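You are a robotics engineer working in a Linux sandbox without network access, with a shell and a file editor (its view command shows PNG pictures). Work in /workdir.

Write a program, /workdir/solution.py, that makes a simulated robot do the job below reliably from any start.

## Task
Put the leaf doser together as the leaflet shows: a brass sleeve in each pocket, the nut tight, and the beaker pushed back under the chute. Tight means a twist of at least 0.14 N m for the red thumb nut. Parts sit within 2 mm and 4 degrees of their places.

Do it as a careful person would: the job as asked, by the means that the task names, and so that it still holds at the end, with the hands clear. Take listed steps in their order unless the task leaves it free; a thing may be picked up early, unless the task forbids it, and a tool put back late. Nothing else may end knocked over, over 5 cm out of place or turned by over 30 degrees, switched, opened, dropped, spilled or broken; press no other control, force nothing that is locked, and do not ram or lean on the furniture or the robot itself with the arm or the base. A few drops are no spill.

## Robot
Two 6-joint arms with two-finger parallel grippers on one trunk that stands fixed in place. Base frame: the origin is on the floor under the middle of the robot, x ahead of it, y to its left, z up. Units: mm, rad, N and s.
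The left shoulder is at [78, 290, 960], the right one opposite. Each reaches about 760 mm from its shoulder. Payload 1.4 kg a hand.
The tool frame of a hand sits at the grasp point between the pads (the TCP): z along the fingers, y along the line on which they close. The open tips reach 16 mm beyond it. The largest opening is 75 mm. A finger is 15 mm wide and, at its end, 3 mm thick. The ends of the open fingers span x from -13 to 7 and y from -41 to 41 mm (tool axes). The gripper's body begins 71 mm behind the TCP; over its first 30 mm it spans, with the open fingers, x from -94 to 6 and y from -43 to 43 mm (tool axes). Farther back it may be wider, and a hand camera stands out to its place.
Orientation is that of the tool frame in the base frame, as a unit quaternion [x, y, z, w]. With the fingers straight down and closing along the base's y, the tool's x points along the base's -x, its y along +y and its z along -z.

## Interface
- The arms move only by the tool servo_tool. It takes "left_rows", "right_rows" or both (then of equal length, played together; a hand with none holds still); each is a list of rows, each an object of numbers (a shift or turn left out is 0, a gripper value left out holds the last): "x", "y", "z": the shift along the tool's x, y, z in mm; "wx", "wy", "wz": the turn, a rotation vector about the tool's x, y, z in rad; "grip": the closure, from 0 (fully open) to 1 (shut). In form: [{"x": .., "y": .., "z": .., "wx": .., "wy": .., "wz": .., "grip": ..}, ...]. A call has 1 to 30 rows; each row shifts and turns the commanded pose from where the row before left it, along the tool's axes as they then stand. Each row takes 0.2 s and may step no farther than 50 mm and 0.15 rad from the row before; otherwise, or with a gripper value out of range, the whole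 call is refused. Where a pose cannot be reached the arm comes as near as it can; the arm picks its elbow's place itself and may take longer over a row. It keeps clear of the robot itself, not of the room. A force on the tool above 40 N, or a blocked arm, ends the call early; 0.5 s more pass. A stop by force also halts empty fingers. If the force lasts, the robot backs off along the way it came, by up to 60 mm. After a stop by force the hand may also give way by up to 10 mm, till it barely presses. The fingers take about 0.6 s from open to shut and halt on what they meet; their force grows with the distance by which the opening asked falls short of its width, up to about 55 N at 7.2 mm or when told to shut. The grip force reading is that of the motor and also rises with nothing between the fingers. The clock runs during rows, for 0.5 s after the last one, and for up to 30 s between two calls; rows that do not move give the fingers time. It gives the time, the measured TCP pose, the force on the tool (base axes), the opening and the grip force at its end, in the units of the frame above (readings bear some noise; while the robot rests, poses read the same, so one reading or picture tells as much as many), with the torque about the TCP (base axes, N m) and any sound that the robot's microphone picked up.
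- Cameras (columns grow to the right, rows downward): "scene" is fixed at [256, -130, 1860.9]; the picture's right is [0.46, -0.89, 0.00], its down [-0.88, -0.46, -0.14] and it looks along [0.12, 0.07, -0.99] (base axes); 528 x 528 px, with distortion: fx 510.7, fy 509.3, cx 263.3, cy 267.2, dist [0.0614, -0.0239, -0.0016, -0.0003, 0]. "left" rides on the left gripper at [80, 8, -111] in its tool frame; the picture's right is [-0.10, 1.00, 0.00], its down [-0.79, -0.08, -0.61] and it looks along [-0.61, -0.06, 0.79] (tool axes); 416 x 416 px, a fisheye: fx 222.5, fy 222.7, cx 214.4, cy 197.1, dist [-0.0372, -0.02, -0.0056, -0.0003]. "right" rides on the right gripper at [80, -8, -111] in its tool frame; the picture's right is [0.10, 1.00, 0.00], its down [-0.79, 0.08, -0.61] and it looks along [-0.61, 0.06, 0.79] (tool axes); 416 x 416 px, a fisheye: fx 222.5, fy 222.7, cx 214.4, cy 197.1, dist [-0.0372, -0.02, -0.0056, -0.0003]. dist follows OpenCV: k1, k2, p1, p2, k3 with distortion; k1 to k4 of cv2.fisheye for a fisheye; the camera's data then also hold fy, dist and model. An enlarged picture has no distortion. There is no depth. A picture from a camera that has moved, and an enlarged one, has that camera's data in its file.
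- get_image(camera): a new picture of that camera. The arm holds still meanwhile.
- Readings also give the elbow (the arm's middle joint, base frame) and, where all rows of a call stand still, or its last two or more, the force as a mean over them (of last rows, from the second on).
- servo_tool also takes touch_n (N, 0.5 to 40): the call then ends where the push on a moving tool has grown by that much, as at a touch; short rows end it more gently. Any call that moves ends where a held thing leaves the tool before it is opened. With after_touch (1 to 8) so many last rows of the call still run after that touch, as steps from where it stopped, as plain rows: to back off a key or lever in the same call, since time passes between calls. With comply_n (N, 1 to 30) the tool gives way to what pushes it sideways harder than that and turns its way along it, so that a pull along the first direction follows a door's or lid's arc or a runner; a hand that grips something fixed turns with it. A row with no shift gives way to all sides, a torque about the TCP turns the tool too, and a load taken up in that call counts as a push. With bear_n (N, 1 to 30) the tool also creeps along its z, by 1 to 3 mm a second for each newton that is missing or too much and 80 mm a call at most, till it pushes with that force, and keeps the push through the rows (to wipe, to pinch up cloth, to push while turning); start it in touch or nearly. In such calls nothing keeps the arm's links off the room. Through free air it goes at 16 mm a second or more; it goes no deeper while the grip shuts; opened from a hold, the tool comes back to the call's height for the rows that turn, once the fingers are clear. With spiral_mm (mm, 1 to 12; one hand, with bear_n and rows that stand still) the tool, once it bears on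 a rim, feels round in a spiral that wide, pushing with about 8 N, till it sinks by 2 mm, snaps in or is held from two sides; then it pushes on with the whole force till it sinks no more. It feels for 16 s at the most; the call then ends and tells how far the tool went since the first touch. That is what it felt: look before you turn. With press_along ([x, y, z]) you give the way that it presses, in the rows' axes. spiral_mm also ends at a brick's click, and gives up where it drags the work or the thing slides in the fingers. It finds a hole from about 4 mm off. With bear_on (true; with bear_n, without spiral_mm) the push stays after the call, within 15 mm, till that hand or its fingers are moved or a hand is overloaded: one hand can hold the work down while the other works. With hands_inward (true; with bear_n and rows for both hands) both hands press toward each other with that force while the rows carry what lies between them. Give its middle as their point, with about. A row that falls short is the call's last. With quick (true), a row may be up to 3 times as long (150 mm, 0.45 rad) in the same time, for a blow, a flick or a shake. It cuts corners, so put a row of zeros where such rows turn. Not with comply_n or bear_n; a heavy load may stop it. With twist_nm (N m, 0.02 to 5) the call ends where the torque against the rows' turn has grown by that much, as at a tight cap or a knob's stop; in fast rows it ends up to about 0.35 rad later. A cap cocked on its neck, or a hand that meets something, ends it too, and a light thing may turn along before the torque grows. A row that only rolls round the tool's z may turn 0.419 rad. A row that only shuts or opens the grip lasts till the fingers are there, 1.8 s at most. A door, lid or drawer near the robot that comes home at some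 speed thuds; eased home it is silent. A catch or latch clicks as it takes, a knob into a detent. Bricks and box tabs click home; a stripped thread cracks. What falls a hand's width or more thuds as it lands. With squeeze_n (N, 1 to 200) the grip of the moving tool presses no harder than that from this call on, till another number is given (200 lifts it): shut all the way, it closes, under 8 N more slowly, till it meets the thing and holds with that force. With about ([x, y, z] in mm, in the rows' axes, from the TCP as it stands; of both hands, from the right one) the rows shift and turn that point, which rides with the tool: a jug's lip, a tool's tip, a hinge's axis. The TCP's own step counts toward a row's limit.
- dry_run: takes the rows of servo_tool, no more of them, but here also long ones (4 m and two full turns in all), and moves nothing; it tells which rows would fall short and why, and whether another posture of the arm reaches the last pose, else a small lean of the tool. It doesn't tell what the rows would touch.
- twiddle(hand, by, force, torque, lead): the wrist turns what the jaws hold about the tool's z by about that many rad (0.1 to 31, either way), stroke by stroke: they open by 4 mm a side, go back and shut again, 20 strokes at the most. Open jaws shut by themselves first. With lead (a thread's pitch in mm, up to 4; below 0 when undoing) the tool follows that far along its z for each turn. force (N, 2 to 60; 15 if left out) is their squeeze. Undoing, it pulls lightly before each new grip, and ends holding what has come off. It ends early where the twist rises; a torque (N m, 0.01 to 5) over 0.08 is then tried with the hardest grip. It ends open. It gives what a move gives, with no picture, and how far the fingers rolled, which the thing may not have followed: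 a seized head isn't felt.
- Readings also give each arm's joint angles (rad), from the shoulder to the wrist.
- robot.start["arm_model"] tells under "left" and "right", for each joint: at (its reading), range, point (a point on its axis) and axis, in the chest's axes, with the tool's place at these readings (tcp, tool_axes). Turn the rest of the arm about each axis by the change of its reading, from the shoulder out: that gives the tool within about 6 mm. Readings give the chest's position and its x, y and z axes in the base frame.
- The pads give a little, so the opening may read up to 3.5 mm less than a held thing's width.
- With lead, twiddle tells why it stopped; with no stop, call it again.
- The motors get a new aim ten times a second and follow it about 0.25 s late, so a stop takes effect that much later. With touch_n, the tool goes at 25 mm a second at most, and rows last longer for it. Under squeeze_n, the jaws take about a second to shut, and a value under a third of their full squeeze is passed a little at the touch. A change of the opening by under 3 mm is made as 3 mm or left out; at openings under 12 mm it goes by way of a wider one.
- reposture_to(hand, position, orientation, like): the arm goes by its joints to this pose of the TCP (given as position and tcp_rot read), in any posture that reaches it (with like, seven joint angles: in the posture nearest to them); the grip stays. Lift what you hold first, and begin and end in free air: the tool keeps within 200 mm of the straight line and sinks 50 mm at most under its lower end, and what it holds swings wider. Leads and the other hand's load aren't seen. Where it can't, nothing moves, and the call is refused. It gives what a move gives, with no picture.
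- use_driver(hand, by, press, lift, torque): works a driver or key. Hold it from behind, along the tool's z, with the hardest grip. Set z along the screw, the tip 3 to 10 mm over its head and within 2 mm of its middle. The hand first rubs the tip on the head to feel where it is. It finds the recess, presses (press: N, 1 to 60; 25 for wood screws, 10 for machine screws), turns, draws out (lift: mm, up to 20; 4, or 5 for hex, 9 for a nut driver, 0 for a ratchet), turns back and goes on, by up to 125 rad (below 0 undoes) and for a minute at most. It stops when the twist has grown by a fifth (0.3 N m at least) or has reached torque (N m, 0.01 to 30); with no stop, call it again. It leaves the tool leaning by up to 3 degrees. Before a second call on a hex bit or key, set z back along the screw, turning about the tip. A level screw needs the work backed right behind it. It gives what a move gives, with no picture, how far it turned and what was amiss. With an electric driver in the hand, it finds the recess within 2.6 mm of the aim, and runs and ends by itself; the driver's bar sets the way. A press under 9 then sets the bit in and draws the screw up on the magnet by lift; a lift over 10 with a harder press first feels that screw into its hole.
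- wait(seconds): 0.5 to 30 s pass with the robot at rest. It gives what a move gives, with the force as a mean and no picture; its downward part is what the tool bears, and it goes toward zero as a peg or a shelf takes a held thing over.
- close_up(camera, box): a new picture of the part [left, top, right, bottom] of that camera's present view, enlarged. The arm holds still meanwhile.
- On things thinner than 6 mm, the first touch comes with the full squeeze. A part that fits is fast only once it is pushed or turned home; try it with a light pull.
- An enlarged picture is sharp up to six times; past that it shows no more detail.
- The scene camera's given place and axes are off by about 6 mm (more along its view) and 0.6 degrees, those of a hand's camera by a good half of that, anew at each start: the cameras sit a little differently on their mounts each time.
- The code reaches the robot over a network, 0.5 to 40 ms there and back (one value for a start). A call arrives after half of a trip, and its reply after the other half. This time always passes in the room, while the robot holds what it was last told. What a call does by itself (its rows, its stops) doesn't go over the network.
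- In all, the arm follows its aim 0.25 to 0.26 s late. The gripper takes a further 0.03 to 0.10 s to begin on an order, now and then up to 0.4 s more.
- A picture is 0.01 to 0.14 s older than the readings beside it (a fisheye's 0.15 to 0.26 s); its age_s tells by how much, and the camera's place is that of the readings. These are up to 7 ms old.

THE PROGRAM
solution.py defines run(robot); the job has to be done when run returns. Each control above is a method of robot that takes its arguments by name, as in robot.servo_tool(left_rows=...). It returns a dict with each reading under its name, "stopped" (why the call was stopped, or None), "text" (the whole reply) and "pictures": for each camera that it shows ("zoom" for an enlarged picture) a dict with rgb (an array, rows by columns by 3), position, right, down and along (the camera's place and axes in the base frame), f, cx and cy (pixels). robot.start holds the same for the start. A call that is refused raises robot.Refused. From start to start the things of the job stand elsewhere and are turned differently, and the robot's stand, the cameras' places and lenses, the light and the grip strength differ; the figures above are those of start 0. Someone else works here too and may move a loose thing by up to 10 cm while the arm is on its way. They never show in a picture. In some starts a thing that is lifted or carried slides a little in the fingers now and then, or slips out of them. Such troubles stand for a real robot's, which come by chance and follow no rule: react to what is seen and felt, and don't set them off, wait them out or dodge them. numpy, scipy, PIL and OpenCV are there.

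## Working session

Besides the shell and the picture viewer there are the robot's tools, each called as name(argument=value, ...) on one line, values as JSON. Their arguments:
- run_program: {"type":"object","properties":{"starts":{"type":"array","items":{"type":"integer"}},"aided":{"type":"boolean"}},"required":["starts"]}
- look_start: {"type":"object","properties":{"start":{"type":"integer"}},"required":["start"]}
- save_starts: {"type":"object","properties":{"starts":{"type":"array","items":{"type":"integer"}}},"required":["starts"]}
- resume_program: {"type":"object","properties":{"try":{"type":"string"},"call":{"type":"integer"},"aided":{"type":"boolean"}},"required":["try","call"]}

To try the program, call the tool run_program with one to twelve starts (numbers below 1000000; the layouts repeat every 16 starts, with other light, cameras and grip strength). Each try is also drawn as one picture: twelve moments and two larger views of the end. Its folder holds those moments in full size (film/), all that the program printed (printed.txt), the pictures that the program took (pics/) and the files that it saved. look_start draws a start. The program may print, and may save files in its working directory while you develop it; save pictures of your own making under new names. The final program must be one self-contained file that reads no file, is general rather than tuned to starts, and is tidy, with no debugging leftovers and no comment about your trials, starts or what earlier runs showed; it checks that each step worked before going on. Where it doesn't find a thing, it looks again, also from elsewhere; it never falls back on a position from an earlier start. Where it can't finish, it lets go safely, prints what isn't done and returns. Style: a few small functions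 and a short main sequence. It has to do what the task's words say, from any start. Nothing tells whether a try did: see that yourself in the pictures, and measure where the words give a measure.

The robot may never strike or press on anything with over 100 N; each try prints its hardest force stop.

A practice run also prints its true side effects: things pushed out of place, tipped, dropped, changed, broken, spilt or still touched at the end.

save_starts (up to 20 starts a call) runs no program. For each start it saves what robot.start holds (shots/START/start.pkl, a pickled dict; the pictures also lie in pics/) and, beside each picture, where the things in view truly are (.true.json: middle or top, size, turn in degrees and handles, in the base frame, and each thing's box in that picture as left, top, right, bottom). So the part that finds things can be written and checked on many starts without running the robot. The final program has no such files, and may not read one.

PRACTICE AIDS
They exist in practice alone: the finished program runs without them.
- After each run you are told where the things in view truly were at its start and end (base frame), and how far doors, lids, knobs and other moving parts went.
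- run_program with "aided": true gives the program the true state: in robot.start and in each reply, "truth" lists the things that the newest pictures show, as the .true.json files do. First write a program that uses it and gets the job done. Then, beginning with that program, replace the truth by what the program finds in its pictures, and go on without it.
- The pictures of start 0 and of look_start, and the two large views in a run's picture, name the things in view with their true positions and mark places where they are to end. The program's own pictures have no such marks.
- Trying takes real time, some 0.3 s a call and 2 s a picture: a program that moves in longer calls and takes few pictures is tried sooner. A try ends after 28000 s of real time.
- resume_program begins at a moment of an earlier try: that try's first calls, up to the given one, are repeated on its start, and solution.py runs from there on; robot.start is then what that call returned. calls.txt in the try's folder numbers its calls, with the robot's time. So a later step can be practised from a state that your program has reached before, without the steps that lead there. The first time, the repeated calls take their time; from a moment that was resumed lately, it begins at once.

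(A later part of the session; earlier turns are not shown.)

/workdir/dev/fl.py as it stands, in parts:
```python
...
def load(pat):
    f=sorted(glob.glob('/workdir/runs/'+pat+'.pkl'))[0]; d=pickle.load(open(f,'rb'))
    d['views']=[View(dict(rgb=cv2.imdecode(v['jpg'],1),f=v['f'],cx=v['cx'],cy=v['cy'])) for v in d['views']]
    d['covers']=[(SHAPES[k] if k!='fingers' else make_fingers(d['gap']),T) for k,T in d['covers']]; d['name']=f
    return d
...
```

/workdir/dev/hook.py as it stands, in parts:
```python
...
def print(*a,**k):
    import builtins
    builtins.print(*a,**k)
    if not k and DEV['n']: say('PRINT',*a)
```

```bash
cd /workdir; awk '$1>=36 && $1<=66' runs/028_start0/log.txt | cut -c1-200; echo; awk '$1>=62 && $1<=140' runs/028_start2/log.txt | grep -E 'plan|taken|HIGH|HOVER|PROBE|app|PRINT|END|SET|update' | cut -c1-200;  python3 - <<'P'
import pickle
L=pickle.load(open('/workdir/runs/028_start39/log.pkl','rb'))
for n,name,kw,r in L[-4:]: print(n,name,str(kw)[:300],r['text'][:900].replace('\n',' | '),'\n')
P
```

```text
 37 update 6s wheel [486. 163. 761.] tilt 0 az -123 -> wheel [484. 162. 763.] tilt 0 az 168 0.67 missing []
 37 plan left pitch 42 gap 46 stage False 1s
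 39   fit l wheel 0.64 [-2.1  1.7 -1.6  0.   0.2  0. ] sd [4.9 6.5 3.2 0.9 0.6 6.9] -> [0.3 0.3 0.3 0.3 0.3 0.4]
 40   app [ 0.9  0.6 -0.5] q [ 3.   3.6 -2.  -2.1 -4.6  5.9] F [-1.0, -0.5, 1.4]
 43   fit l held wheel 0.06 [ 2.6  0.6 -2.3 -0.9  0.  -0.2] sd [11.   7.4  7.5  8.3 12.1  5.2] -> [1.7 1.5 0.7 0.8 0.7 2. ]
 43 PRINT wheel: the wheel is not in the fingers; trying again
 47 update 6s wheel [487. 164. 761.] tilt 0 az 0 -> wheel [515. 235. 765.] tilt 0 az 154 0.66 missing []
 47 plan left pitch 42 gap 46 stage False 1s
 49   fit l wheel 0.64 [ 1.5 -1.3 -1.7  0.1 -0.2 -0.2] sd [6.5 5.5 3.3 0.6 0.9 6.9] -> [0.4 0.2 0.3 0.3 0.3 0.4]
 50   app [-0.8 -0.3 -0.4] q [-0.5 -0.9  3.3 -1.7 -1.3  1.1] F [0.7, 0.3, 1.2]
 53   fit l held wheel 0.55 [ 0.3 -0.   0.4 -0.2 -0.3  0.1] sd [4.  2.  2.5 2.3 4.3 1.7] -> [0.4 0.3 0.3 0.3 0.3 0.6]
 53 taken 22.8 [ 1.2 -0.1 -0.1 -0.   0.3  0.3]
 55   app [-1.4  1.6 -6. ] q [ 0.  12.6 -4.9 15.8  2.   3.9] F [0.0, 0.3, -0.6]
 57   fit l held wheel 0.55 [-0.  -0.   0.  -0.   0.1 -0. ] sd [3.9 2.  2.5 2.3 4.3 1.7] -> [0.3 0.2 0.2 0.2 0.2 0.4]
 57   fit l stand 0.54 [-0.1 -1.2  3.  -0.4 -0.1  0.4] sd [5.1 4.3 3.4 0.5 0.6 0.7] -> [0.3 0.3 0.4 0.1 0.1 0.2]
 57 HIGH [-1.6  1.9 59.9]
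 58   app [-1.3  1.3 -3.9] q [-1.   5.7  0.5  7.8  4.5  2.1] F [0.4, -0.4, -1.4]
 59   fit l held wheel 0.54 [-0.1 -0.1  0.   0.   0.   0. ] sd [3.9 2.  2.5 2.3 4.3 1.7] -> [0.5 0.3 0.3 0.3 0.3 0.7]
 59   fit l stand 0.56 [ 1.2  0.   0.7 -0.  -0.2  0. ] sd [1.2 0.9 1.  0.2 0.2 0.2] -> [0.3 0.3 0.5 0.1 0.1 0.2]
 59 HOVER [-2.2  1.7 45.3]
 60   app [-0.7 -0.1 -2.3] q [-1.6  5.9 -3.3  5.7  1.1  1.9] F [0.7, -0.4, 0.5]
 61   fit l held wheel 0.56 [ 0.1  0.1  0.   0.1 -0.2  0.1] sd [3.9 2.  2.5 2.3 4.3 1.7] -> [0.5 0.3 0.3 0.3 0.3 0.7]
 61   fit l stand 0.57 [-0.6 -0.5  0.2 -0.   0.  -0. ] sd [1.1 0.9 0.9 0.2 0.2 0.2] -> [0.3 0.3 0.4 0.1 0.1 0.2]
 61 PROBE [-0.3  0.3 31.4]
 62 DOWN [0.2 0.7 0.3] [-1.3, 2.0, 4.9]
 65   fit l stand 0.51 [-0.6 -0.6  0.4 -0.1  0.1 -0.1] sd [1.9 1.5 1.5 0.2 0.3 0.2] -> [0.5 0.5 0.7 0.1 0.2 0.2]
 65   fit l wheel 0.54 [0.1 0.1 1.  0.1 0.1 0.1] sd [2.1 2.1 5.  1.7 1.7 1.7] -> [0.9 0.6 0.8 0.8 0.7 1. ]
 65 END [0.1 0.1 1.  0.1 0.1 0.1]

 64   app [-0.3  0.3 -2.3] q [ 1.2  5.7  0.5 -5.8 -2.2  2.9] F [0.5, -0.2, 2.2]
 65   app [-2.2 -1.6 -2.9] q [-0.8  2.7 -0.5 11.2 -2.2  0.9] F [-0.1, -0.5, 2.0]
 66   app [-0.3  0.7 -1.3] q [ 2.2  3.7 -2.5  1.2 -3.2  2.9] F [-0.7, 1.0, 0.5]
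 69 taken 39.6 [1.2 0.1 0.  0.3 0.5 0.3]
 71   app [-1.5 -2.4 -4.2] q [-1.4  4.3 -0.8 14.4  0.9 -4.4] F [0.9, -0.6, -0.8]
 73 HIGH [-0.2 -3.6 34.7]
 74   app [-2.  -0.7 -2.9] q [1.2 1.2 3.3 5.7 0.1 0.2] F [-1.0, -0.2, 0.2]
 75 HOVER [-2.4 -1.1 16.1]
 76   app [-0.   0.8  7.2] q [  0.9  -5.4 -18.1  20.7   0.1   1.6] F [0.6, -0.6, 3.6]
 77 PROBE [-0.1  0.7 11.2]
 78   app [ 0.8 -0.3 -0.3] q [ -0.5   6.  -12.   11.1  -3.1   1.8] F [1.0, -0.5, -0.6]
 79   app [-0.5  0.2 10. ] q [  1.5 -14.5 -11.8  19.6  -1.1  -5.2] F [-0.5, -0.3, 5.8]
 80 PROBE [-0.4  0.8 12.6]
 81   app [-0.8 -1.1  0.3] q [ 1.  -2.5  0.   7.5 -5.4 -0.3] F [0.1, 0.1, -0.1]
 82   app [0.3 0.2 8. ] q [ -1.  -11.4  -7.6  10.2   3.6  -2.3] F [0.0, -1.9, 5.1]
 83 PROBE [-0.1  0.8 12.2]
 84   app [-0.2 -0.2 -1.8] q [-0.6  5.3 -6.1  7.9  3.7 -6.5] F [0.5, -0.2, -0.4]
 85   app [ 5.3  2.9 14.1] q [ -2.6 -14.   -6.8 -20.8   1.7   1.5] F [-0.6, -2.0, 2.2]
 86 PROBE [ 6.   2.7 16. ]
 87   app [-0.1 -0.3 -2. ] q [ 0.2  2.   3.2 -3.3 -0.6 -3.8] F [-0.5, 0.6, -0.6]
 88   app [-0.2  0.9  9.7] q [  0.2 -14.2  -8.6  11.9   4.4   0.2] F [-0.2, -0.3, 5.4]
 89 PROBE [-0.2  0.8 12.6]
 90   app [-1.1  0.8 -0. ] q [ 2.8  0.2 -1.8  3.9 -2.5  1. ] F [0.6, 0.3, -0.7]
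 91   app [0.2 0.1 9. ] q [ -1.2  -9.1 -19.5  26.1   4.5  -3. ] F [-0.8, -1.0, 4.7]
 92 PROBE [-0.2  0.4 12.3]
 93   app [-0.1 -1.1  0.1] q [-2.5 -0.4 -2.8  7.8  4.3 -0.8] F [-1.2, -1.6, -1.5]
 94   app [ 4.9  2.5 13.3] q [ -3.5 -14.8  -3.3 -22.    5.3  -0.8] F [0.0, -1.5, 3.7]
 95 PROBE [ 6.1  2.9 15.9]
 96   app [0.2 0.8 0.2] q [ 0.8  1.9 -3.6  0.6  0.8 -3. ] F [-0.2, -0.3, -1.0]
 97   app [-0.1  0.6  9.6] q [  0.8 -16.4  -2.2   4.8  -1.2   4. ] F [-0.6, -2.0, 5.4]
 98 PROBE [-0.4  0.2 12.3]
 99   app [-0.1  0.1 -0.4] q [ 0.6  1.2 -1.1  0.9 -0.6 -2.2] F [0.5, 0.3, -0.8]
100   app [-0.4  1.2  9. ] q [  0.6 -10.2 -15.6  20.    4.4   1.8] F [-1.0, -1.0, 7.1]
101 PROBE [-0.5  1.1 12.3]
102   app [ 0.   0.2 -0.5] q [-0.7 -1.1  5.9 -8.1  3.6 -1.3] F [0.8, 0.4, -0.7]
103   app [-0.4  0.6  8.8] q [  3.3  -8.9 -20.2  28.   -7.4   0.7] F [-0.6, -1.1, 6.3]
104 PROBE [-0.4  0.9 12.2]
105   app [-0.8 -0.1 -0.6] q [ 1.4 -1.6  4.4 -1.7 -2.4  0.1] F [0.4, 0.5, -0.8]
106   app [-0.2  0.8 10.6] q [  1.4 -11.7 -20.2  27.2  -0.4  -1.9] F [-0.1, -1.0, 5.1]
107 PROBE [-0.6  0.3 12.5]
108   app [ 0.5 -0.1  0. ] q [-1.   2.3 -5.1  4.2  1.2 -1. ] F [-0.2, -0.2, 0.0]
109   app [0.  0.2 9. ] q [  1.  -10.9 -15.5  22.   -1.8  -3. ] F [-2.1, -2.0, 6.2]
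110 PROBE [-0.3  0.9 12.3]
110 PRINT cover: the cover does not go in; trying again
113   app [5.5 0.4 4.9] q [  1.4 -11.8  -2.8  -6.7   9.4  -0.6] F [0.4, -0.1, -0.8]
114   app [ 3.5 -1.   5.2] q [ -2.6 -14.9  -0.8  -1.7   7.4  -2.6] F [-1.9, 0.4, 1.0]
114 SET [ 3.9 -0.9  1.5]
118 update 6s cover [ 411. -459.  744.] tilt 0 az 0 -> cover [ 413. -461.  748.] tilt 0 az 103 0.62 missing []
118 plan right pitch 48 gap 62 stage False 0s
121   app [ 1.  -0.6 -1.2] q [-1.9  6.2 -6.3 -0.1  3.9 -5.8] F [-0.6, 0.0, 1.0]
124 taken 39.6 [-0.9  0.1  2.3 -0.1  0.3  0.5]
126   app [ -4.5  -2.7 -12. ] q [ 3.1  7.5 16.4  8.2 -5.1 -3.9] F [-0.6, -0.4, -1.5]
128 HIGH [-5.2 -4.6 25.4]
129   app [-1.2 -1.4 -4.4] q [ 0.3  1.5  9.8 -2.6 -2.4 -3.2] F [0.5, 0.3, 0.1]
130 HOVER [-0.8 -1.7 14.9]
131   app [-0.9 -0.3  0.2] q [ 2.1  1.7 -8.2 13.8 -5.1 -1.4] F [0.4, -0.7, -0.6]
132 PROBE [-1.  -0.3  3.5]
136 END [-1.  -0.7  1.6 -0.1  0.3 -0.6]
138 update 2s nut [ 416. -119.  756.] tilt 0 az -178 -> nut [ 415. -117.  756.] tilt 0 az 94 0.56 missing []
138 plan left pitch 40 gap 52.4 stage False 1s
261 servo_tool {'right_rows': [{'x': 0.0, 'y': -0.0, 'z': 0.0, 'wx': -0.0, 'wy': 0.0, 'wz': 0.0, 'grip': 1.0}, {'x': 0.0, 'y': -0.0, 'z': 0.0, 'wx': -0.0, 'wy': 0.0, 'wz': 0.0}, {'x': 0.0, 'y': -0.0, 'z': 0.0, 'wx': -0.0, 'wy': 0.0, 'wz': 0.0}], 'squeeze_n': 200} time_s: 773.8 | left_position: [26.3, 444.0, 1024.8] | left_tcp_rot: [0.779, -0.615, -0.095, -0.075] | left_contact_force: [0.2, 0.1, -0.3] | left_mean force: [0.28, 0.0, -0.16] | left_torque: [0.01, 0.01, 0.01] | left_finger_gap: 45.2 | left_gripper_force: 0.2 | left_joint angles: [-1.799, -0.503, 0.0, 2.002, 1.4, 1.573, 0.003] | left_elbow: [84.1, 196.1, 1191.1] | right_position: [513.9, -69.9, 918.4] | right_tcp_rot: [-0.37, 0.785, 0.22, 0.445] |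 right_contact_force: [-2.8, -0.7, -0.2] | right_mean force: [-2.77, -0.24, -0.01] | right_torque: [0.0, -0.14, -0.1] | right_finger_gap: 29.4 | right_gripper_force: 59.6 | right_joint angles: [0.34, 0.391, 0.0, 1.923, -0.136, 1.096, -0.29] | right_elbow: [174.1, -260.0, 1204.0] | right joints allow a turn about the tool's z of: [2.443, -1.745] | chest position: [-0.2, 0.2, 960.1] | chest axes: [[1.0, 0.0, 0.0], [0.0, 1.0, 0.0], [0.0, 0.0, 1.0]] 

262 servo_tool {'right_rows': [{'x': -3.9, 'y': -0.2, 'z': -1.5, 'wx': 0.001, 'wy': -0.008, 'wz': -0.005}, {'x': -9.0, 'y': 2.5, 'z': -4.1, 'wx': 0.058, 'wy': -0.025, 'wz': 0.019}, {'x': 0.1, 'y': 0.4, 'z': 0.1, 'wx': 0.04, 'wy': 0.0, 'wz': 0.023}, {'x': 0.1, 'y': 0.4, 'z': 0.1, 'wx': 0.041, 'wy': 0.001, 'wz': 0.0 time_s: 780.1 | left_position: [26.2, 444.0, 1024.8] | left_tcp_rot: [0.779, -0.615, -0.095, -0.075] | left_contact_force: [0.1, 0.5, 0.8] | left_mean force: [0.56, -0.31, -0.19] | left_torque: [-0.01, 0.0, 0.0] | left_finger_gap: 45.2 | left_gripper_force: 0.0 | left_joint angles: [-1.799, -0.503, 0.0, 2.002, 1.4, 1.573, 0.003] | left_elbow: [84.1, 196.1, 1191.1] | right_position: [506.6, -59.1, 917.8] | right_tcp_rot: [0.121, 0.872, -0.086, 0.466] | right_contact_force: [-4.7, -4.9, 2.0] | right_mean force: [-6.36, -5.42, 0.98] | right_torque: [0.3, -0.07, 0.58] | right_finger_gap: 29.2 | right_gripper_force: 59.5 | right_joint angles: [0.689, 0.532, 0.0, 1.616, 0.314, 2.354, 0.674] | right_elbow: [178.8, -201.9, 1187.0] | right joints allow a turn about the tool's z of: [1.222, -2.793] | chest position: [-0.3, 0.2, 960.1] | chest axes: [[1.0, 0.0, 0.0001], [0.0, 1.0, 0.0001], [-0.0001, -0.0001, 1.0]] 

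263 servo_tool {'right_rows': [{'x': 0.0, 'y': 0.0, 'z': -0.0, 'wx': -0.0, 'wy': 0.0, 'wz': 0.0, 'grip': 0.387}, {'x': 0.0, 'y': 0.0, 'z': -0.0, 'wx': -0.0, 'wy': 0.0, 'wz': 0.0}, {'x': 0.0, 'y': 0.0, 'z': -0.0, 'wx': -0.0, 'wy': 0.0, 'wz': 0.0}]} time_s: 781.4 | left_position: [26.3, 444.0, 1024.8] | left_tcp_rot: [0.779, -0.615, -0.095, -0.075] | left_contact_force: [-0.2, 0.1, 1.0] | left_mean force: [0.23, 0.04, 0.08] | left_torque: [0.03, 0.02, -0.02] | left_finger_gap: 45.2 | left_gripper_force: 0.0 | left_joint angles: [-1.799, -0.503, 0.0, 2.002, 1.4, 1.573, 0.003] | left_elbow: [84.1, 196.1, 1191.1] | right_position: [505.3, -58.8, 917.5] | right_tcp_rot: [0.118, 0.874, -0.087, 0.464] | right_contact_force: [-0.7, -1.3, 0.4] | right_mean force: [-1.3, -1.57, -0.39] | right_torque: [-0.04, 0.06, 0.05] | right_finger_gap: 46.2 | right_gripper_force: 0.1 | right_joint angles: [0.691, 0.532, 0.0, 1.616, 0.319, 2.353, 0.674] | right_elbow: [179.0, -201.9, 1188.0] | right hand out of reach, approached as far as the arm can: row 1 (row 1: the arm can't take that pose from this posture; short by 0.0 mm and 0.052 rad) | right joints allow a turn about the tool's z of: [ 

264 reposture_to {'hand': 'right', 'position': [505.4091544561578, -58.46751714878587, 925.5157818677008], 'like': [0.691, 0.532, 0.0, 1.616, 0.319, 2.353, 0.674], 'orientation': [0.11873574068530673, 0.873438041804697, -0.08617583290217558, 0.4643075886046927]} time_s: 782.2 | left_position: [26.2, 444.0, 1024.8] | left_tcp_rot: [0.779, -0.615, -0.095, -0.075] | left_contact_force: [0.5, -0.2, -0.4] | left_torque: [0.02, -0.01, 0.02] | left_finger_gap: 45.2 | left_gripper_force: 0.0 | left_joint angles: [-1.799, -0.503, 0.0, 2.002, 1.4, 1.573, 0.003] | left_elbow: [84.1, 196.1, 1191.1] | right_position: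 [503.9, -59.9, 918.6] | right_tcp_rot: [0.116, 0.876, -0.09, 0.46] | right_contact_force: [-1.2, -2.1, -2.1] | right_torque: [0.04, -0.03, 0.02] | right_finger_gap: 46.2 | right_gripper_force: 0.0 | right_joint angles: [0.691, 0.531, 0.0, 1.609, 0.34, 2.353, 0.672] | right_elbow: [178.2, -202.0, 1187.9] | chest position: [-0.2, 0.2, 960.1] | chest axes: [[1.0, 0.0, 0.0], [0.0, 1.0, 0.0], [0.0, 0.0, 1.0]] 
```

```bash
cd /workdir; ls; wc -l src/*.py; cat dev/build.sh; ls dev
```

```text
dev
pics
runs
shots
show.py
solution.py
src
start0
  123 src/a_geometry.py
  243 src/b_shapes.py
  179 src/c_vision.py
  219 src/d_world.py
  248 src/e_arm.py
  102 src/f_plan.py
  109 src/g_cell.py
  199 src/h_job.py
   54 src/i_main.py
 1476 total
#!/bin/bash
# usage: build.sh [extra dev file]  -> solution.py ; always also dev/sol.py
cd /workdir
python3 - "$@" <<'P'
import glob,sys
src='\n\n\n'.join(open(f).read().strip('\n') for f in sorted(glob.glob('src/[a-z]_*.py')))+'\n'
open('dev/sol.py','w').write(src)
if len(sys.argv)>1:
    open('solution.py','w').write(src+''.join('\n\n'+open(f).read() for f in sys.argv[1:] if f!='final'))
P
__pycache__
ag.py
base.py
body.py
body2.py
build.sh
cal1.pkl
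cal1.py
cal2.py
cal3.py
cfg.txt
dims.py
dims2.py
dims3.py
dims4.py
dims5.py
dv.py
ed.py
feas.py
fing.py
fing2.py
fl.py
fm.py
fr1.py
hook.py
kin.py
kin_sim.py
lag.pkl
lag.py
lay.py
mont.py
prof.py
reg.pkl
shapes.py
sol.py
sv.py
sv2.py
sv3.py
sv4.py
t1.py
t2.py
t3.py
t4.py
t5.py
t6.py
t7.py
t8.py
t9.py
vis.py
x_body.py
x_cal.py
x_job.py
x_nut.py
x_nut2.py
x_rep.py
x_survey.py
x_sync.py
```

```bash
cd /workdir; cat src/e_arm.py
```

```text
# ---------------------------------------------------------------- the arms

READY, PARKED = np.array([0.2, -0.3, 1.7, 1.2, 0, 0]), np.array([1.8, -0.5, 2, 1.4, 0, 0])
FULL_GAP, BACK_OFF, UP = 75, 42, np.array([0, 0, 1.])
FOREARM, BODY = [(x, 0, CRANK) for x in (120, 180, FORE)], make_body()
# How far the joints trail their aims when they turn down and up, and how much more for each N m of weight.
LAGS, LAG_GROWTH = np.array([[-4, -4, -11, -14, -9, -7], [4, 2, 8, 11, 7, 8]]) / 1000, np.array([0, .0018, 0, 0, 0, 0])
# The readings' errors: offset, give under weight and scale of each joint, then the shifts of shoulder and tool.
ERROR_DOUBT = spread(.015, .035, .05, .035, .03, .03, 0, .002, .005, .01, .01, .006, *[.01] * 6, 12, 12, 3, 2, 2, 3)
ERROR_DRIFT = np.array([.002, .003, .004, .005, .005, .005])
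AIM_RESET = 'the commanded pose is now the measured one'
GRASP_DOUBT = spread(2.5, .7, 2.5, .03, .08, .03)


class Arm:
    """One arm: its moves, and what it has learned of its own errors."""

    def __init__(self, robot, name, both):
        self.robot, self.name, self.side, self.both = robot, name, SIDES[name], both
        self.lens, self.hand = robot.start['pictures'][name], make_hand(SIDES[name])
        self.radii = np.r_[self.hand[:, 3], [48] * len(FOREARM)]
        self.note(robot.start)
        self.aim = links(self.side, self.q)[-1]
        self.mount = inv(self.aim) @ camera_pose(self.lens)
        self.errors, self.doubt, self.lags = np.zeros(len(ERROR_DOUBT)), ERROR_DOUBT.copy(), LAGS.copy()
        self.held, self.grasp = None, None

    def note(self, reply):
        """Takes in the readings; a stop by force or twist sets the aims of both arms to where they are."""
        q = np.array(reply[self.name + '_joint angles'])[[0, 1, 3, 4, 5, 6]] - (0, 0, 0, 0, TURN / 4, 0)
        self.q, self.gap = q * (-self.side, 1, 1, 1, self.side, -self.side), reply[self.name + '_finger_gap']
        self.stopped, self.reply = reply.get('stopped'), reply
        if AIM_RESET in (self.stopped or ''):
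            self.aim = links(self.side, self.q)[-1]

    def reset_aim(self):
        """Gives the arm a known aim, close by, after a call that ended somewhere on its way."""
        for x, z in product((0, 12, -12), (8, 25)):
            self.aim = shift(x, 0, z) @ links(self.side, self.q)[-1]
            with suppress(self.robot.Refused):
                return self.note(self.robot.reposture_to(
                    hand=self.name, position=self.aim[:3, 3].tolist(), like=self.reply[self.name + '_joint angles'],
                    orientation=Rotation.from_matrix(self.aim[:3, :3]).as_quat().tolist()))

    def misreading(self, q, errors):
        return errors[..., :6] + errors[..., 6:12] * weight_torques(self.side, q) + errors[..., 12:18] * (
            q - (0, 0.5, 1.5, 0.6, 0, 0))

    def tool_at(self, q, errors=None):
        """Where the tool truly is at these joint readings."""
        e = self.errors if errors is None else errors
        return shift(*e.T[18:21]) @ links(self.side, q + self.misreading(q, e))[-1] @ shift(*e.T[21:])

    def joints_for(self, T):
        """The joint readings at which the tool is truly at T."""
        q = solve(self.side, shift(*-self.errors[18:21]) @ T @ shift(*-self.errors[21:]))
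        return q - self.misreading(q - self.errors[:6], self.errors)

    @property
    def tool(self):
        return self.tool_at(self.q)

    @property
    def camera(self):
        return self.tool @ self.mount

    @property
    def parked(self):
        return self.q[0] * self.side > PARKED[0] - 0.1

    def clearances(self, q, gap, things, load=np.zeros((0, 3))):
        """For each posture, how far each sphere of hand, forearm and load is from the things and the robot's body."""
        frames = links(self.side, q)
        hand = self.hand[:, :3] + np.multiply.outer(gap, np.outer(self.hand[:, 4], (0, 1, 0)))
        as_read, points = (np.concatenate([carry(tool, hand), carry(frames[2], FOREARM), carry(tool, load)], 1)
                           for tool in (frames[-1], self.tool_at(q)))
        nearest = BODY.distance(as_read)
        for thing in things:
            near = ((points - thing.middle) ** 2).sum(2) < (thing.shape.radius + 90) ** 2
            nearest[near] = np.minimum(nearest[near], thing.distance(points[near]))
        nearest[:, :len(self.radii)] -= self.radii
        return nearest

    def drive(self, aims, gap=None, **options):
        """Plays one row for each set of joint aims."""
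        rows = []
        for T in links(self.side, aims)[-1]:
            six = between(self.aim, T)
            six = np.r_[six[:3].round(1), six[3:].round(3)]
            self.aim = self.aim @ step(six)
            rows.append(dict(zip(('x', 'y', 'z', 'wx', 'wy', 'wz'), six.tolist())))
        if gap is not None:
            rows[0]['grip'] = round(1 - min(gap / FULL_GAP, 1), 3)
        before = self.q
        for first in range(0, len(rows), 30):
            reply = self.robot.servo_tool(**{self.name + '_rows': rows[first:first + 30]}, **options)
            for arm in self.both:
                arm.note(reply)
            if AIM_RESET in (self.stopped or ''):
                break
            if self.stopped or 'out of reach' in reply['text']:
                self.reset_aim()
                raise Trouble(reply['stopped'] or 'the arm fell short')
        self.doubt[:6, :6] += np.diag(ERROR_DRIFT ** 2 * (abs(self.q - before) + 0.1))

    def follow(self, aims, gap=None, **options):
        """Drives through the aims in steps that a row allows, and comes to rest."""
        aims = np.vstack([solve(self.side, self.aim), aims])
        if not np.isfinite(aims).all():
            raise Trouble('out of reach')
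        rows = []
        for a, b in zip(aims, aims[1:]):
            moves = 8 * np.diff(links(self.side, np.linspace(a, b, 9))[-1], axis=0)
            count = max(norm(moves[:, :3, 3], axis=1).max() / 36, norm(moves[:, :3, :3], axis=(1, 2)).max() / 0.18)
            rows += list(np.linspace(a, b, 2 + int(count))[1:])
        self.drive(np.array(rows + rows[-1:] * 2), gap, **options)
        if self.stopped and 'twist_nm' not in options:
            raise Trouble(self.stopped)

    def set_gap(self, gap, **options):
        self.follow([solve(self.side, self.aim)], gap, **options)

    def glide(self, path, **options):
        """Leads the joints along a path, each aim as far ahead as its joint trails; gives what is left to go."""
        if not len(path):
            raise Trouble('out of reach')
        lead, aims = solve(self.side, self.aim) - self.q, []
        for last, q, more in zip([self.q, *path], path, LAG_GROWTH * abs(weight_torques(self.side, path))):
            lead = np.clip(lead + 8 * (q - last), self.lags[0] - more, self.lags[1] + more)
            aims.append(q + lead)
        self.follow(aims, **options)
        return path[-1] - self.q

    def line(self, start, offset):
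        """Postures along a straight line, as far as the arm reaches."""
        q = self.joints_for(shift(*np.outer(offset, np.linspace(0, 1, 5 + int(norm(offset) / 12)))) @ start)
        return q[np.logical_and.accumulate(slack(q) > 0)]

    def shift_by(self, offset, **options):
        return self.glide(self.line(self.tool, offset), **options)

    def approach(self, goal, back, free=True):
        """Comes to a tool pose from goal + back after a run-up for every joint, so that their lag is known."""
        q = self.line(goal, back)[::-1]
        if len(q) < 4:
            raise Trouble('out of reach')
        ways = np.where(q[-1] - q[3] > -0.006, 1, -1)
        q[:3] -= np.outer((1, 2 / 3, 1 / 3), ways * (0.016 - (q[3] - q[0]) * ways).clip(0))
        left = self.glide(np.vstack([self.line(self.tool, (goal[:3, 3] + back - self.tool[:3, 3]) * 0.7), q[0], q]))
        if free:
            self.lags[(ways + 1) // 2, range(6)] += 0.4 * left.clip(-0.015, 0.015)

    def grip(self, part, grasp, **options):
        self.set_gap(0, **options)
        self.held, self.grasp = part, grasp

    def lift(self):
        """Raises what has been gripped, and learns how far its weight bends the arm."""
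        self.lags[:, 1:4] += 0.8 * self.shift_by(BACK_OFF * UP)[1:4]

    def let_go(self, wider=16):
        self.held, self.lags = None, LAGS.copy()
        self.set_gap(self.gap + wider)

    def travel(self, end, things, gap=None):
        """Goes to a posture by the shortest of several arcs that keeps clear of the things."""
        if not np.isfinite(end).all():
            raise Trouble('out of reach')
        for other in self.both:
            if other is not self and end[0] * self.side < PARKED[0] - 0.1:
                other.park(things)
        load = np.zeros((0, 3)) if self.held is None else carry(self.grasp, self.held.shape.points[::15])
        things = [thing for thing in things if thing is not self.held]

        def cost(corners):
            q = np.vstack([np.linspace(a, b, 2 + int(abs(b - a).max() / 0.04)) for a, b in zip(corners, corners[1:])])
            room = self.clearances(q, max(self.gap, gap or 0), things, load).min(1)
            tight = min(8, room[0], room[-1]) - room.min()
            if tight > 1 and room.min() < 0:
                return np.inf
            return abs(np.diff(q, axis=0)).max(1) @ (1 + ((40 - room[1:]).clip(0) / 12) ** 2) + 5 * tight
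        shares = np.array(list(product((0, 0.12, 0.3, 0.55, 1), repeat=2)))[..., None]
        for scatter in (0, 0.1, 0.2, 0.2, 0.3, 0.3, 0.4, 0.4):
            arcs = np.tile([self.q, self.q, end, end], (len(shares), 1, 1))
            arcs[:, 1:3, 1:4] += shares * (READY[1:4] - arcs[:, 1:3, 1:4])
            arcs[:, 1:3] = np.clip(RANDOM.normal(arcs[:, 1:3], scatter), LIMITS[0] + 0.02, LIMITS[1] - 0.02)
            costs = [cost(arc) for arc in arcs]
            if min(costs) < np.inf:
                return self.follow(arcs[np.argmin(costs), 1:], gap)
        raise Trouble('no free way')

    def park(self, things):
        """Draws the hand in, out of the way of the other arm and of the scene camera."""
        if not self.parked:
            self.travel(PARKED * (self.side, 1, 1, 1, 1, 1), things)

    def look(self, points, margin=10):
        """An enlarged picture that holds the points, and a margin in mm round them."""
        points = carry(inv(self.camera), points)
        u, size = raw_pixels(self.lens, points), np.array(self.lens['rgb'].shape[1::-1])
        side = np.clip(np.ptp(u, axis=0).max() + 2 * margin * self.lens['f'] / np.median(norm(points, axis=1)), 70, 300)
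        corner = np.clip((u.min(0) + u.max(0) - side) / 2, 0, size - side)
        box = np.r_[corner, corner + side].astype(int).tolist()
        return View(self.robot.close_up(camera=self.name, box=box)['pictures']['zoom'])

    def sight(self, view):
        return Sight(view, self.camera, [(make_fingers(self.gap), inv(self.mount))], slop=3)

    def find_fingers(self):
        """Learns from the open fingers where the camera sits on the hand."""
        fingers, doubt = make_fingers(self.gap), spread(2.5, 2.5, 2.5, .006, .006, .006)
        self.mount = inv(fit([self.look(self.tool[:3, 3], 48)], fingers, inv(self.mount), doubt)[0])

    def measure(self, views, thing, doubt, things, least=0.3):
        """Fits a thing to pictures just taken, and shares the surprise between the thing and the arm's errors."""
        prior, covers = inv(self.camera) @ thing.pose, self.sight(views[0]).covered_by(things, thing)
        nudged = self.tool_at(self.q, self.errors + 1e-4 * np.eye(len(self.errors))) @ self.mount
        A = np.array([between(prior, inv(T) @ thing.pose) for T in nudged]).T * 1e4
        S = A @ self.doubt @ A.T + doubt
        C, H, _ = fit(views, thing.shape, prior, S, covers)
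        if agreement(views[0], thing.shape, C, covers) < least:
            return False
        gain = self.doubt @ A.T @ inv(S)
        self.errors = self.errors + gain @ between(prior, C)
        self.doubt = self.doubt - gain @ (S - inv(inv(S) + H)) @ gain.T
        if thing.kind in COUNTS:
            thing.pose = self.camera @ C
        return True

    def measure_grasp(self, views, things):
        """Finds how the held part lies between the fingers."""
        part, pivot = self.held, self.grasp[:3, :3].T
        part.pose = self.tool @ self.grasp
        prior, covers = inv(self.mount) @ self.grasp, self.sight(views[0]).covered_by(things, part)
        A = np.block([[pivot, np.cross(np.eye(3), carry(inv(self.grasp), PAD)[0]) @ pivot], [0 * pivot, pivot]])
        shown, unhidden = (len(outline(views[0], part.shape, prior, some)[1]) for some in (covers, covers[:1]))
        if self.gap > 1.5 and shown < 0.5 * unhidden:
            return
        fits = []
        for doubt in (GRASP_DOUBT, 9 * GRASP_DOUBT):
            C = fit(views, part.shape, prior, A @ doubt @ A.T, covers)[0]
            fits.append((agreement(views[0], part.shape, C, covers) - 0.03 * len(fits), C))
            if fits[-1][0] > 0.42:
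                break
        score, C = max(fits, key=lambda pair: pair[0])
        if score < 0.25 or self.gap < 1.5:
            raise Trouble(f'the {part.kind} is not in the fingers')
        self.grasp, part.pose = self.mount @ C, self.camera @ C
```

```bash
cd /workdir; cat src/h_job.py src/i_main.py
```

```text
# ----------------------------------------------------------------- the job

# What each part goes onto, and where it then sits on that.
SEATS = {
    'chute': ('stand', [shift(-PITCH_CIRCLE, 0, DECK_TOP - 39)]),
    'wheel': ('stand', [shift(z=DECK_TOP)]),
    'sleeve': ('wheel', POCKETS),
    'cover': ('stand', [shift(z=142.4)]),
    'nut': ('stand', [shift(z=154.8)]),
    'hopper': ('cover', [shift(PITCH_CIRCLE, 0, 12)]),
    'lid': ('hopper', [shift(z=107.9)]),
    'beaker': ('stand', [shift(-88, 0, BASE_TOP)]),
}
TWIST = 0.2


def host_of(bench, kind):
    return next(thing for thing in bench.things() if thing.kind == SEATS[kind][0])


def free_seats(bench, kind):
    """The poses on its host at which a part may end, all that look alike included."""
    host = host_of(bench, kind)
    taken = [part.pose[:3, 3] for part in bench.all(kind) if part.mounted]
    return np.concatenate([seat @ symmetries(kind) for seat in SEATS[kind][1]
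                           if all(norm((host.pose @ seat)[:3, 3] - place) > 35 for place in taken)])


def take(arm, bench, part, hold, gap):
    """Looks at the part from close by, grips it and lifts it."""
    goal = part.pose @ hold
    arm.travel(arm.joints_for(shift(*way_back(part.kind, goal)) @ goal), bench.things(), gap)
    if not arm.measure([arm.look(part.points, 12)], part, bench.doubt(part, 4), bench.things()):
        raise Trouble(f'the {part.kind} is not where it was')
    goal = part.pose @ hold
    if not np.isfinite(effort(arm, goal[None], gap, way_back(part.kind, goal), bench.things(part), 0.02)[0]):
        raise Trouble(f'the {part.kind} cannot be gripped as planned')
    for _ in range(3):
        arm.approach(goal, way_back(part.kind, goal))
        if norm(between(arm.tool @ shift(*PAD), goal @ shift(*PAD))[:3]) < 2.2:
            break
    arm.grip(part, shift(y=-carry(inv(arm.tool) @ goal, PAD)[0, Y]) @ inv(arm.tool) @ part.pose, squeeze_n=200)
    arm.lift()
    arm.measure_grasp([arm.look(carry(arm.tool @ arm.grasp, part.shape.points), 12)], bench.things())


def easiest(arm, bench, poses, lift):
    """Of these poses of the held part, the index of the one that the arm reaches best from above."""
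    costs = effort(arm, poses @ inv(arm.grasp), arm.gap + 8, lift * UP, bench.things(arm.held), 0.02)
    if not np.isfinite(costs.min()):
        raise Trouble(f'the {arm.held.kind} cannot be put there as it is held')
    return costs.argmin()


def set_down(arm, bench, places):
    part = arm.held
    poses = np.concatenate([place @ symmetries(part.kind) for place in places])
    pose = poses[easiest(arm, bench, shift(z=4) @ poses, BACK_OFF)]
    arm.travel(arm.joints_for(shift(z=BACK_OFF) @ pose @ inv(arm.grasp)), bench.things())
    arm.approach(shift(z=10) @ pose @ inv(arm.grasp), (BACK_OFF - 10) * UP)
    arm.approach(shift(z=-4) @ pose @ inv(arm.grasp), BACK_OFF * UP, free=False)
    say('SET', (arm.tool @ arm.grasp - pose)[:3, 3])
    part.pose = pose
    arm.let_go()
    arm.shift_by(way_back(part.kind, arm.tool))


def look_at_fit(arm, bench, host, seat, wide=False):
    """Measures the held part and its host; gives how far the part is from its seat."""
    part = arm.held
    part.pose = arm.tool @ arm.grasp
    views = [arm.look(np.vstack([part.points, carry(host.pose @ seat, part.shape.points)]), 12)]
    if wide:
        views.insert(0, arm.look(bench.stand.points[bench.stand.shape.points[:, Z] > 95]))
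    arm.measure_grasp(views[::-1], bench.things())
    if wide or host is bench.stand:
        arm.measure(views, bench.stand, FIXED, bench.things())
    if host is not bench.stand:
        arm.measure(views, host, host.doubt(0.3, 0.2, 0.003, 0.05 if host.kind == 'wheel' else 0.005), bench.things())
    part.pose = arm.tool @ arm.grasp
    return part.middle - carry(host.pose @ seat, part.shape.middle)[0]


def insert(arm, bench):
    """Brings the held part over its seat, feels it in and lets go."""
    part = arm.held
    host, seats, (clear, entry, release) = host_of(bench, part.kind), free_seats(bench, part.kind), DEPTHS[part.kind]
    seat = seats[easiest(arm, bench, shift(z=release + 4) @ host.pose @ seats, clear - release - 8 + HEADROOM)]

    def above(height):
        return shift(z=height) @ host.pose @ seat @ inv(arm.grasp)

    def come_to(height, free):
        arm.approach(above(height), min(clear + BACK_OFF - height, BACK_OFF) * UP, free)
    arm.travel(arm.line(above(clear), BACK_OFF * UP)[-1], bench.things())
    come_to(clear + 14, free=True)
    say('HIGH', look_at_fit(arm, bench, host, seat, wide=True))
    for attempt in range(12):
        come_to(entry + 7, free=True)
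        if not attempt:
            say('HOVER', look_at_fit(arm, bench, host, seat))
        come_to(max(entry - 9, release - 3), free=False)
        offset = look_at_fit(arm, bench, host, seat)
        say('PROBE', offset)
        if offset[Z] < max(entry - 4, release + 2):
            break
    else:
        raise Trouble(f'the {part.kind} does not go in')
    if offset[Z] > release + 2:
        arm.shift_by((release - 4 - offset[Z]) * UP)
        say('DOWN', (arm.tool - above(0))[:3, 3], arm.reply[arm.name + '_contact_force'])
    arm.let_go()
    part.pose, part.mounted = host.pose @ seat, True
    arm.shift_by(way_back(part.kind, arm.tool))


def misplacement(arm, bench, part, across, up):
    """Where a part that has been let go is, seen from where it should be; looks from more sides while that is off."""
    host, seat, postures, found = host_of(bench, part.kind), part.pose, [arm.q], None
    for count in range(4):
        if count:
            postures.append(viewpoint(arm, bench.things(), part.middle, 220, postures))
            arm.travel(postures[-1], bench.things(), FULL_GAP)
        views, seen = [arm.look(part.points, 35)], Thing(part.kind, seat)
        arm.measure(views, Thing(host.kind, host.pose), FIXED, bench.things(host))
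        if arm.measure(views, seen, seen.doubt(2, 5, .03, .03), bench.things(part)):
            found = inv(seat) @ seen.pose
            say('END', six(between(seat, seen.pose)))
            off = seen.middle - carry(seat, part.shape.middle)[0]
            if norm(off[:2]) < across and off[Z] < up and tilt(found) < 0.06:
                return np.eye(4)
    return found


def nut_height(arm, bench, guess):
    """How far the nut still is above its seat."""
    (nut,), (cover,) = bench.all('nut'), bench.all('cover')
    views, seat = [arm.look(np.vstack([cover.points, nut.points]), 5)], bench.pose @ SEATS['nut'][1][0]
    arm.measure(views, Thing('cover', cover.pose), FIXED, bench.things(cover))
    nut.pose = shift(z=guess) @ seat
    if not arm.measure(views, nut, nut.doubt(.3, 2, .01, .01), bench.things(), 0.25):
        raise Trouble('the nut is not on its stud')
    return nut.pose[Z, 3] - seat[Z, 3]


def tighten(arms, bench):
    """Turns the nut down stroke by stroke, until it is seated and has twice resisted a firm twist."""
    (nut,), holds, seat, yaws = bench.all('nut'), grasps('nut')[0], bench.pose @ SEATS['nut'][1][0], -angles(36)
    tools = (seat @ shift(z=-7) @ spin(Z, yaws) @ holds[:, None]).reshape(-1, 4, 4)
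    costs = np.array([effort(arm, tools, 46, 14 * UP, bench.things(nut)) for arm in arms]).reshape(2, -1, 36)
    a, g, k = np.unravel_index(sum(np.roll(costs, -i, 2) for i in range(8)).argmin(), costs.shape)
    arm, height, resisted = arms[a], 7, 0

    def stroke(rows):
        return arm.joints_for(shift(z=height - 3.5) @ seat @ spin(Z, yaws[k] - np.linspace(0, 1.22, rows)) @ holds[g])
    arm.travel(arm.line(arm.tool_at(stroke(2)[0]), 30 * UP)[-1], bench.things(), 46)
    height = nut_height(arm, bench, height)
    arm.approach(arm.tool_at(stroke(2)[0]), 30 * UP, free=False)
    for count in range(60):
        firm = height < 0.7
        arm.set_gap(0, squeeze_n=200 if firm else 30)
        arm.glide(stroke(27 if firm else 10), twist_nm=TWIST)
        resisted += firm and 'torque' in (arm.stopped or '')
        arm.set_gap(46)
        arm.glide(stroke(10)[norm(stroke(10) - arm.q, axis=1).argmin()::-1])
        height = nut_height(arm, bench, height - 0.2) if count % 4 == 0 or height < 1.5 else height - 0.24
        say('NUT', count, '%.1f' % height, resisted, carry(inv(nut.pose) @ arm.tool, PAD)[0])
        if resisted >= 2 and height < 0.7:
            return arm.shift_by(BACK_OFF * UP)
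    raise Trouble('the nut does not get tight')


def push_beaker(arms, bench):
    """Pushes the beaker along the base with the fingertips until it stands in its stop."""
    (beaker,), home = bench.all('beaker'), bench.pose @ shift(0.6 - PITCH_CIRCLE, 0, BASE_TOP)
    pushes = home @ spin(Z, np.linspace(-.3, .3, 7)) @ shift(-20, 0, 20)
    pushes = (pushes[:, None] @ spin(Y, -np.radians(range(50, 76, 5))) @ DOWN @ shift(5, 0, -14.3)).reshape(-1, 4, 4)
    ways = np.cross(pushes[:, :3, Y], UP)
    for _ in range(4):
        left = home[:3, 3] - beaker.pose[:3, 3]
        backs = -(norm(left) + 11) * ways
        costs = np.array([effort(arm, pushes, 16, backs, bench.things(beaker)) for arm in arms])
        a, k = np.unravel_index((costs + 0.1 * norm(np.cross(ways, left), axis=1)).argmin(), costs.shape)
        say('push', a, k, costs.min())
        arm, start = arms[a], shift(*backs[k]) @ pushes[k]
        arm.travel(arm.joints_for(shift(z=20) @ start), bench.things(), 16)
        arm.measure([arm.look(beaker.points, 50)], bench.stand, FIXED, bench.things())
        arm.approach(start, 20 * UP)
        arm.shift_by(pushes[k][:3, 3] - arm.tool[:3, 3] + 8 * ways[k] + 4 * UP)
        say('pushed', (arm.tool - pushes[k])[:3, 3], arm.reply[arm.name + '_contact_force'])
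        arm.shift_by(20 * UP - 50 * ways[k])
        beaker.pose = home
        found = misplacement(arm, bench, beaker, 1.8, 3)
        if found is None:
            break
        if np.allclose(found, np.eye(4)):
            return
        beaker.pose = home @ found
    raise Trouble('the beaker does not reach its stop')
def free_hand(cell, arm):
    """Backs off after a mishap and puts down what is still between the fingers."""
    if not arm.parked:
        arm.shift_by(30 * UP)
    if arm.held is None:
        return
    if arm.gap > 1.5:
        set_down(arm, cell.bench, stages(cell.arms, cell.bench, arm.held))
    else:
        middle = carry(arm.tool, PAD)
        arm.held.pose = shift(*middle[0, :2], cell.bench.level(middle)[0])
        arm.let_go()


def mount(cell, kind):
    """Gets one part of this kind onto its seat, by way of the table where no single grip will do."""
    bench, part = cell.bench, None
    for _ in range(12):
        part = part or cell.find(kind)
        try:
            arm, hold, gap, stage = plan(cell.arms, bench, part, host_of(bench, kind).pose @ free_seats(bench, kind))
            take(arm, bench, part, hold, gap)
            if stage is not None:
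                set_down(arm, bench, [stage])
                part = None
                continue
            insert(arm, bench)
            found = misplacement(arm, bench, part, 7, 10 if kind == 'nut' else 2.5)
            if found is not None and np.allclose(found, np.eye(4)):
                return
            print(f'the {kind} is not seated; trying again')
            part.mounted = False
            if found is None:
                part = None
            else:
                part.pose = part.pose @ found
        except Trouble as trouble:
            print(f'{kind}: {trouble}; trying again')
            part = None
            for arm in cell.arms:
                free_hand(cell, arm)
    raise Trouble(f'the {kind} does not get to its place')


def run(robot):
    cell, steps = Cell(robot), ['chute', 'wheel', *['sleeve'] * 5, 'cover', 'nut', 'hopper', 'lid', 'beaker']
    cell.get_ready()
    for kind in steps:
        mount(cell, kind)
        if kind == 'nut':
            tighten(cell.arms, cell.bench)
    push_beaker(cell.arms, cell.bench)
    for arm in cell.arms:
        arm.park(cell.bench.things())
```

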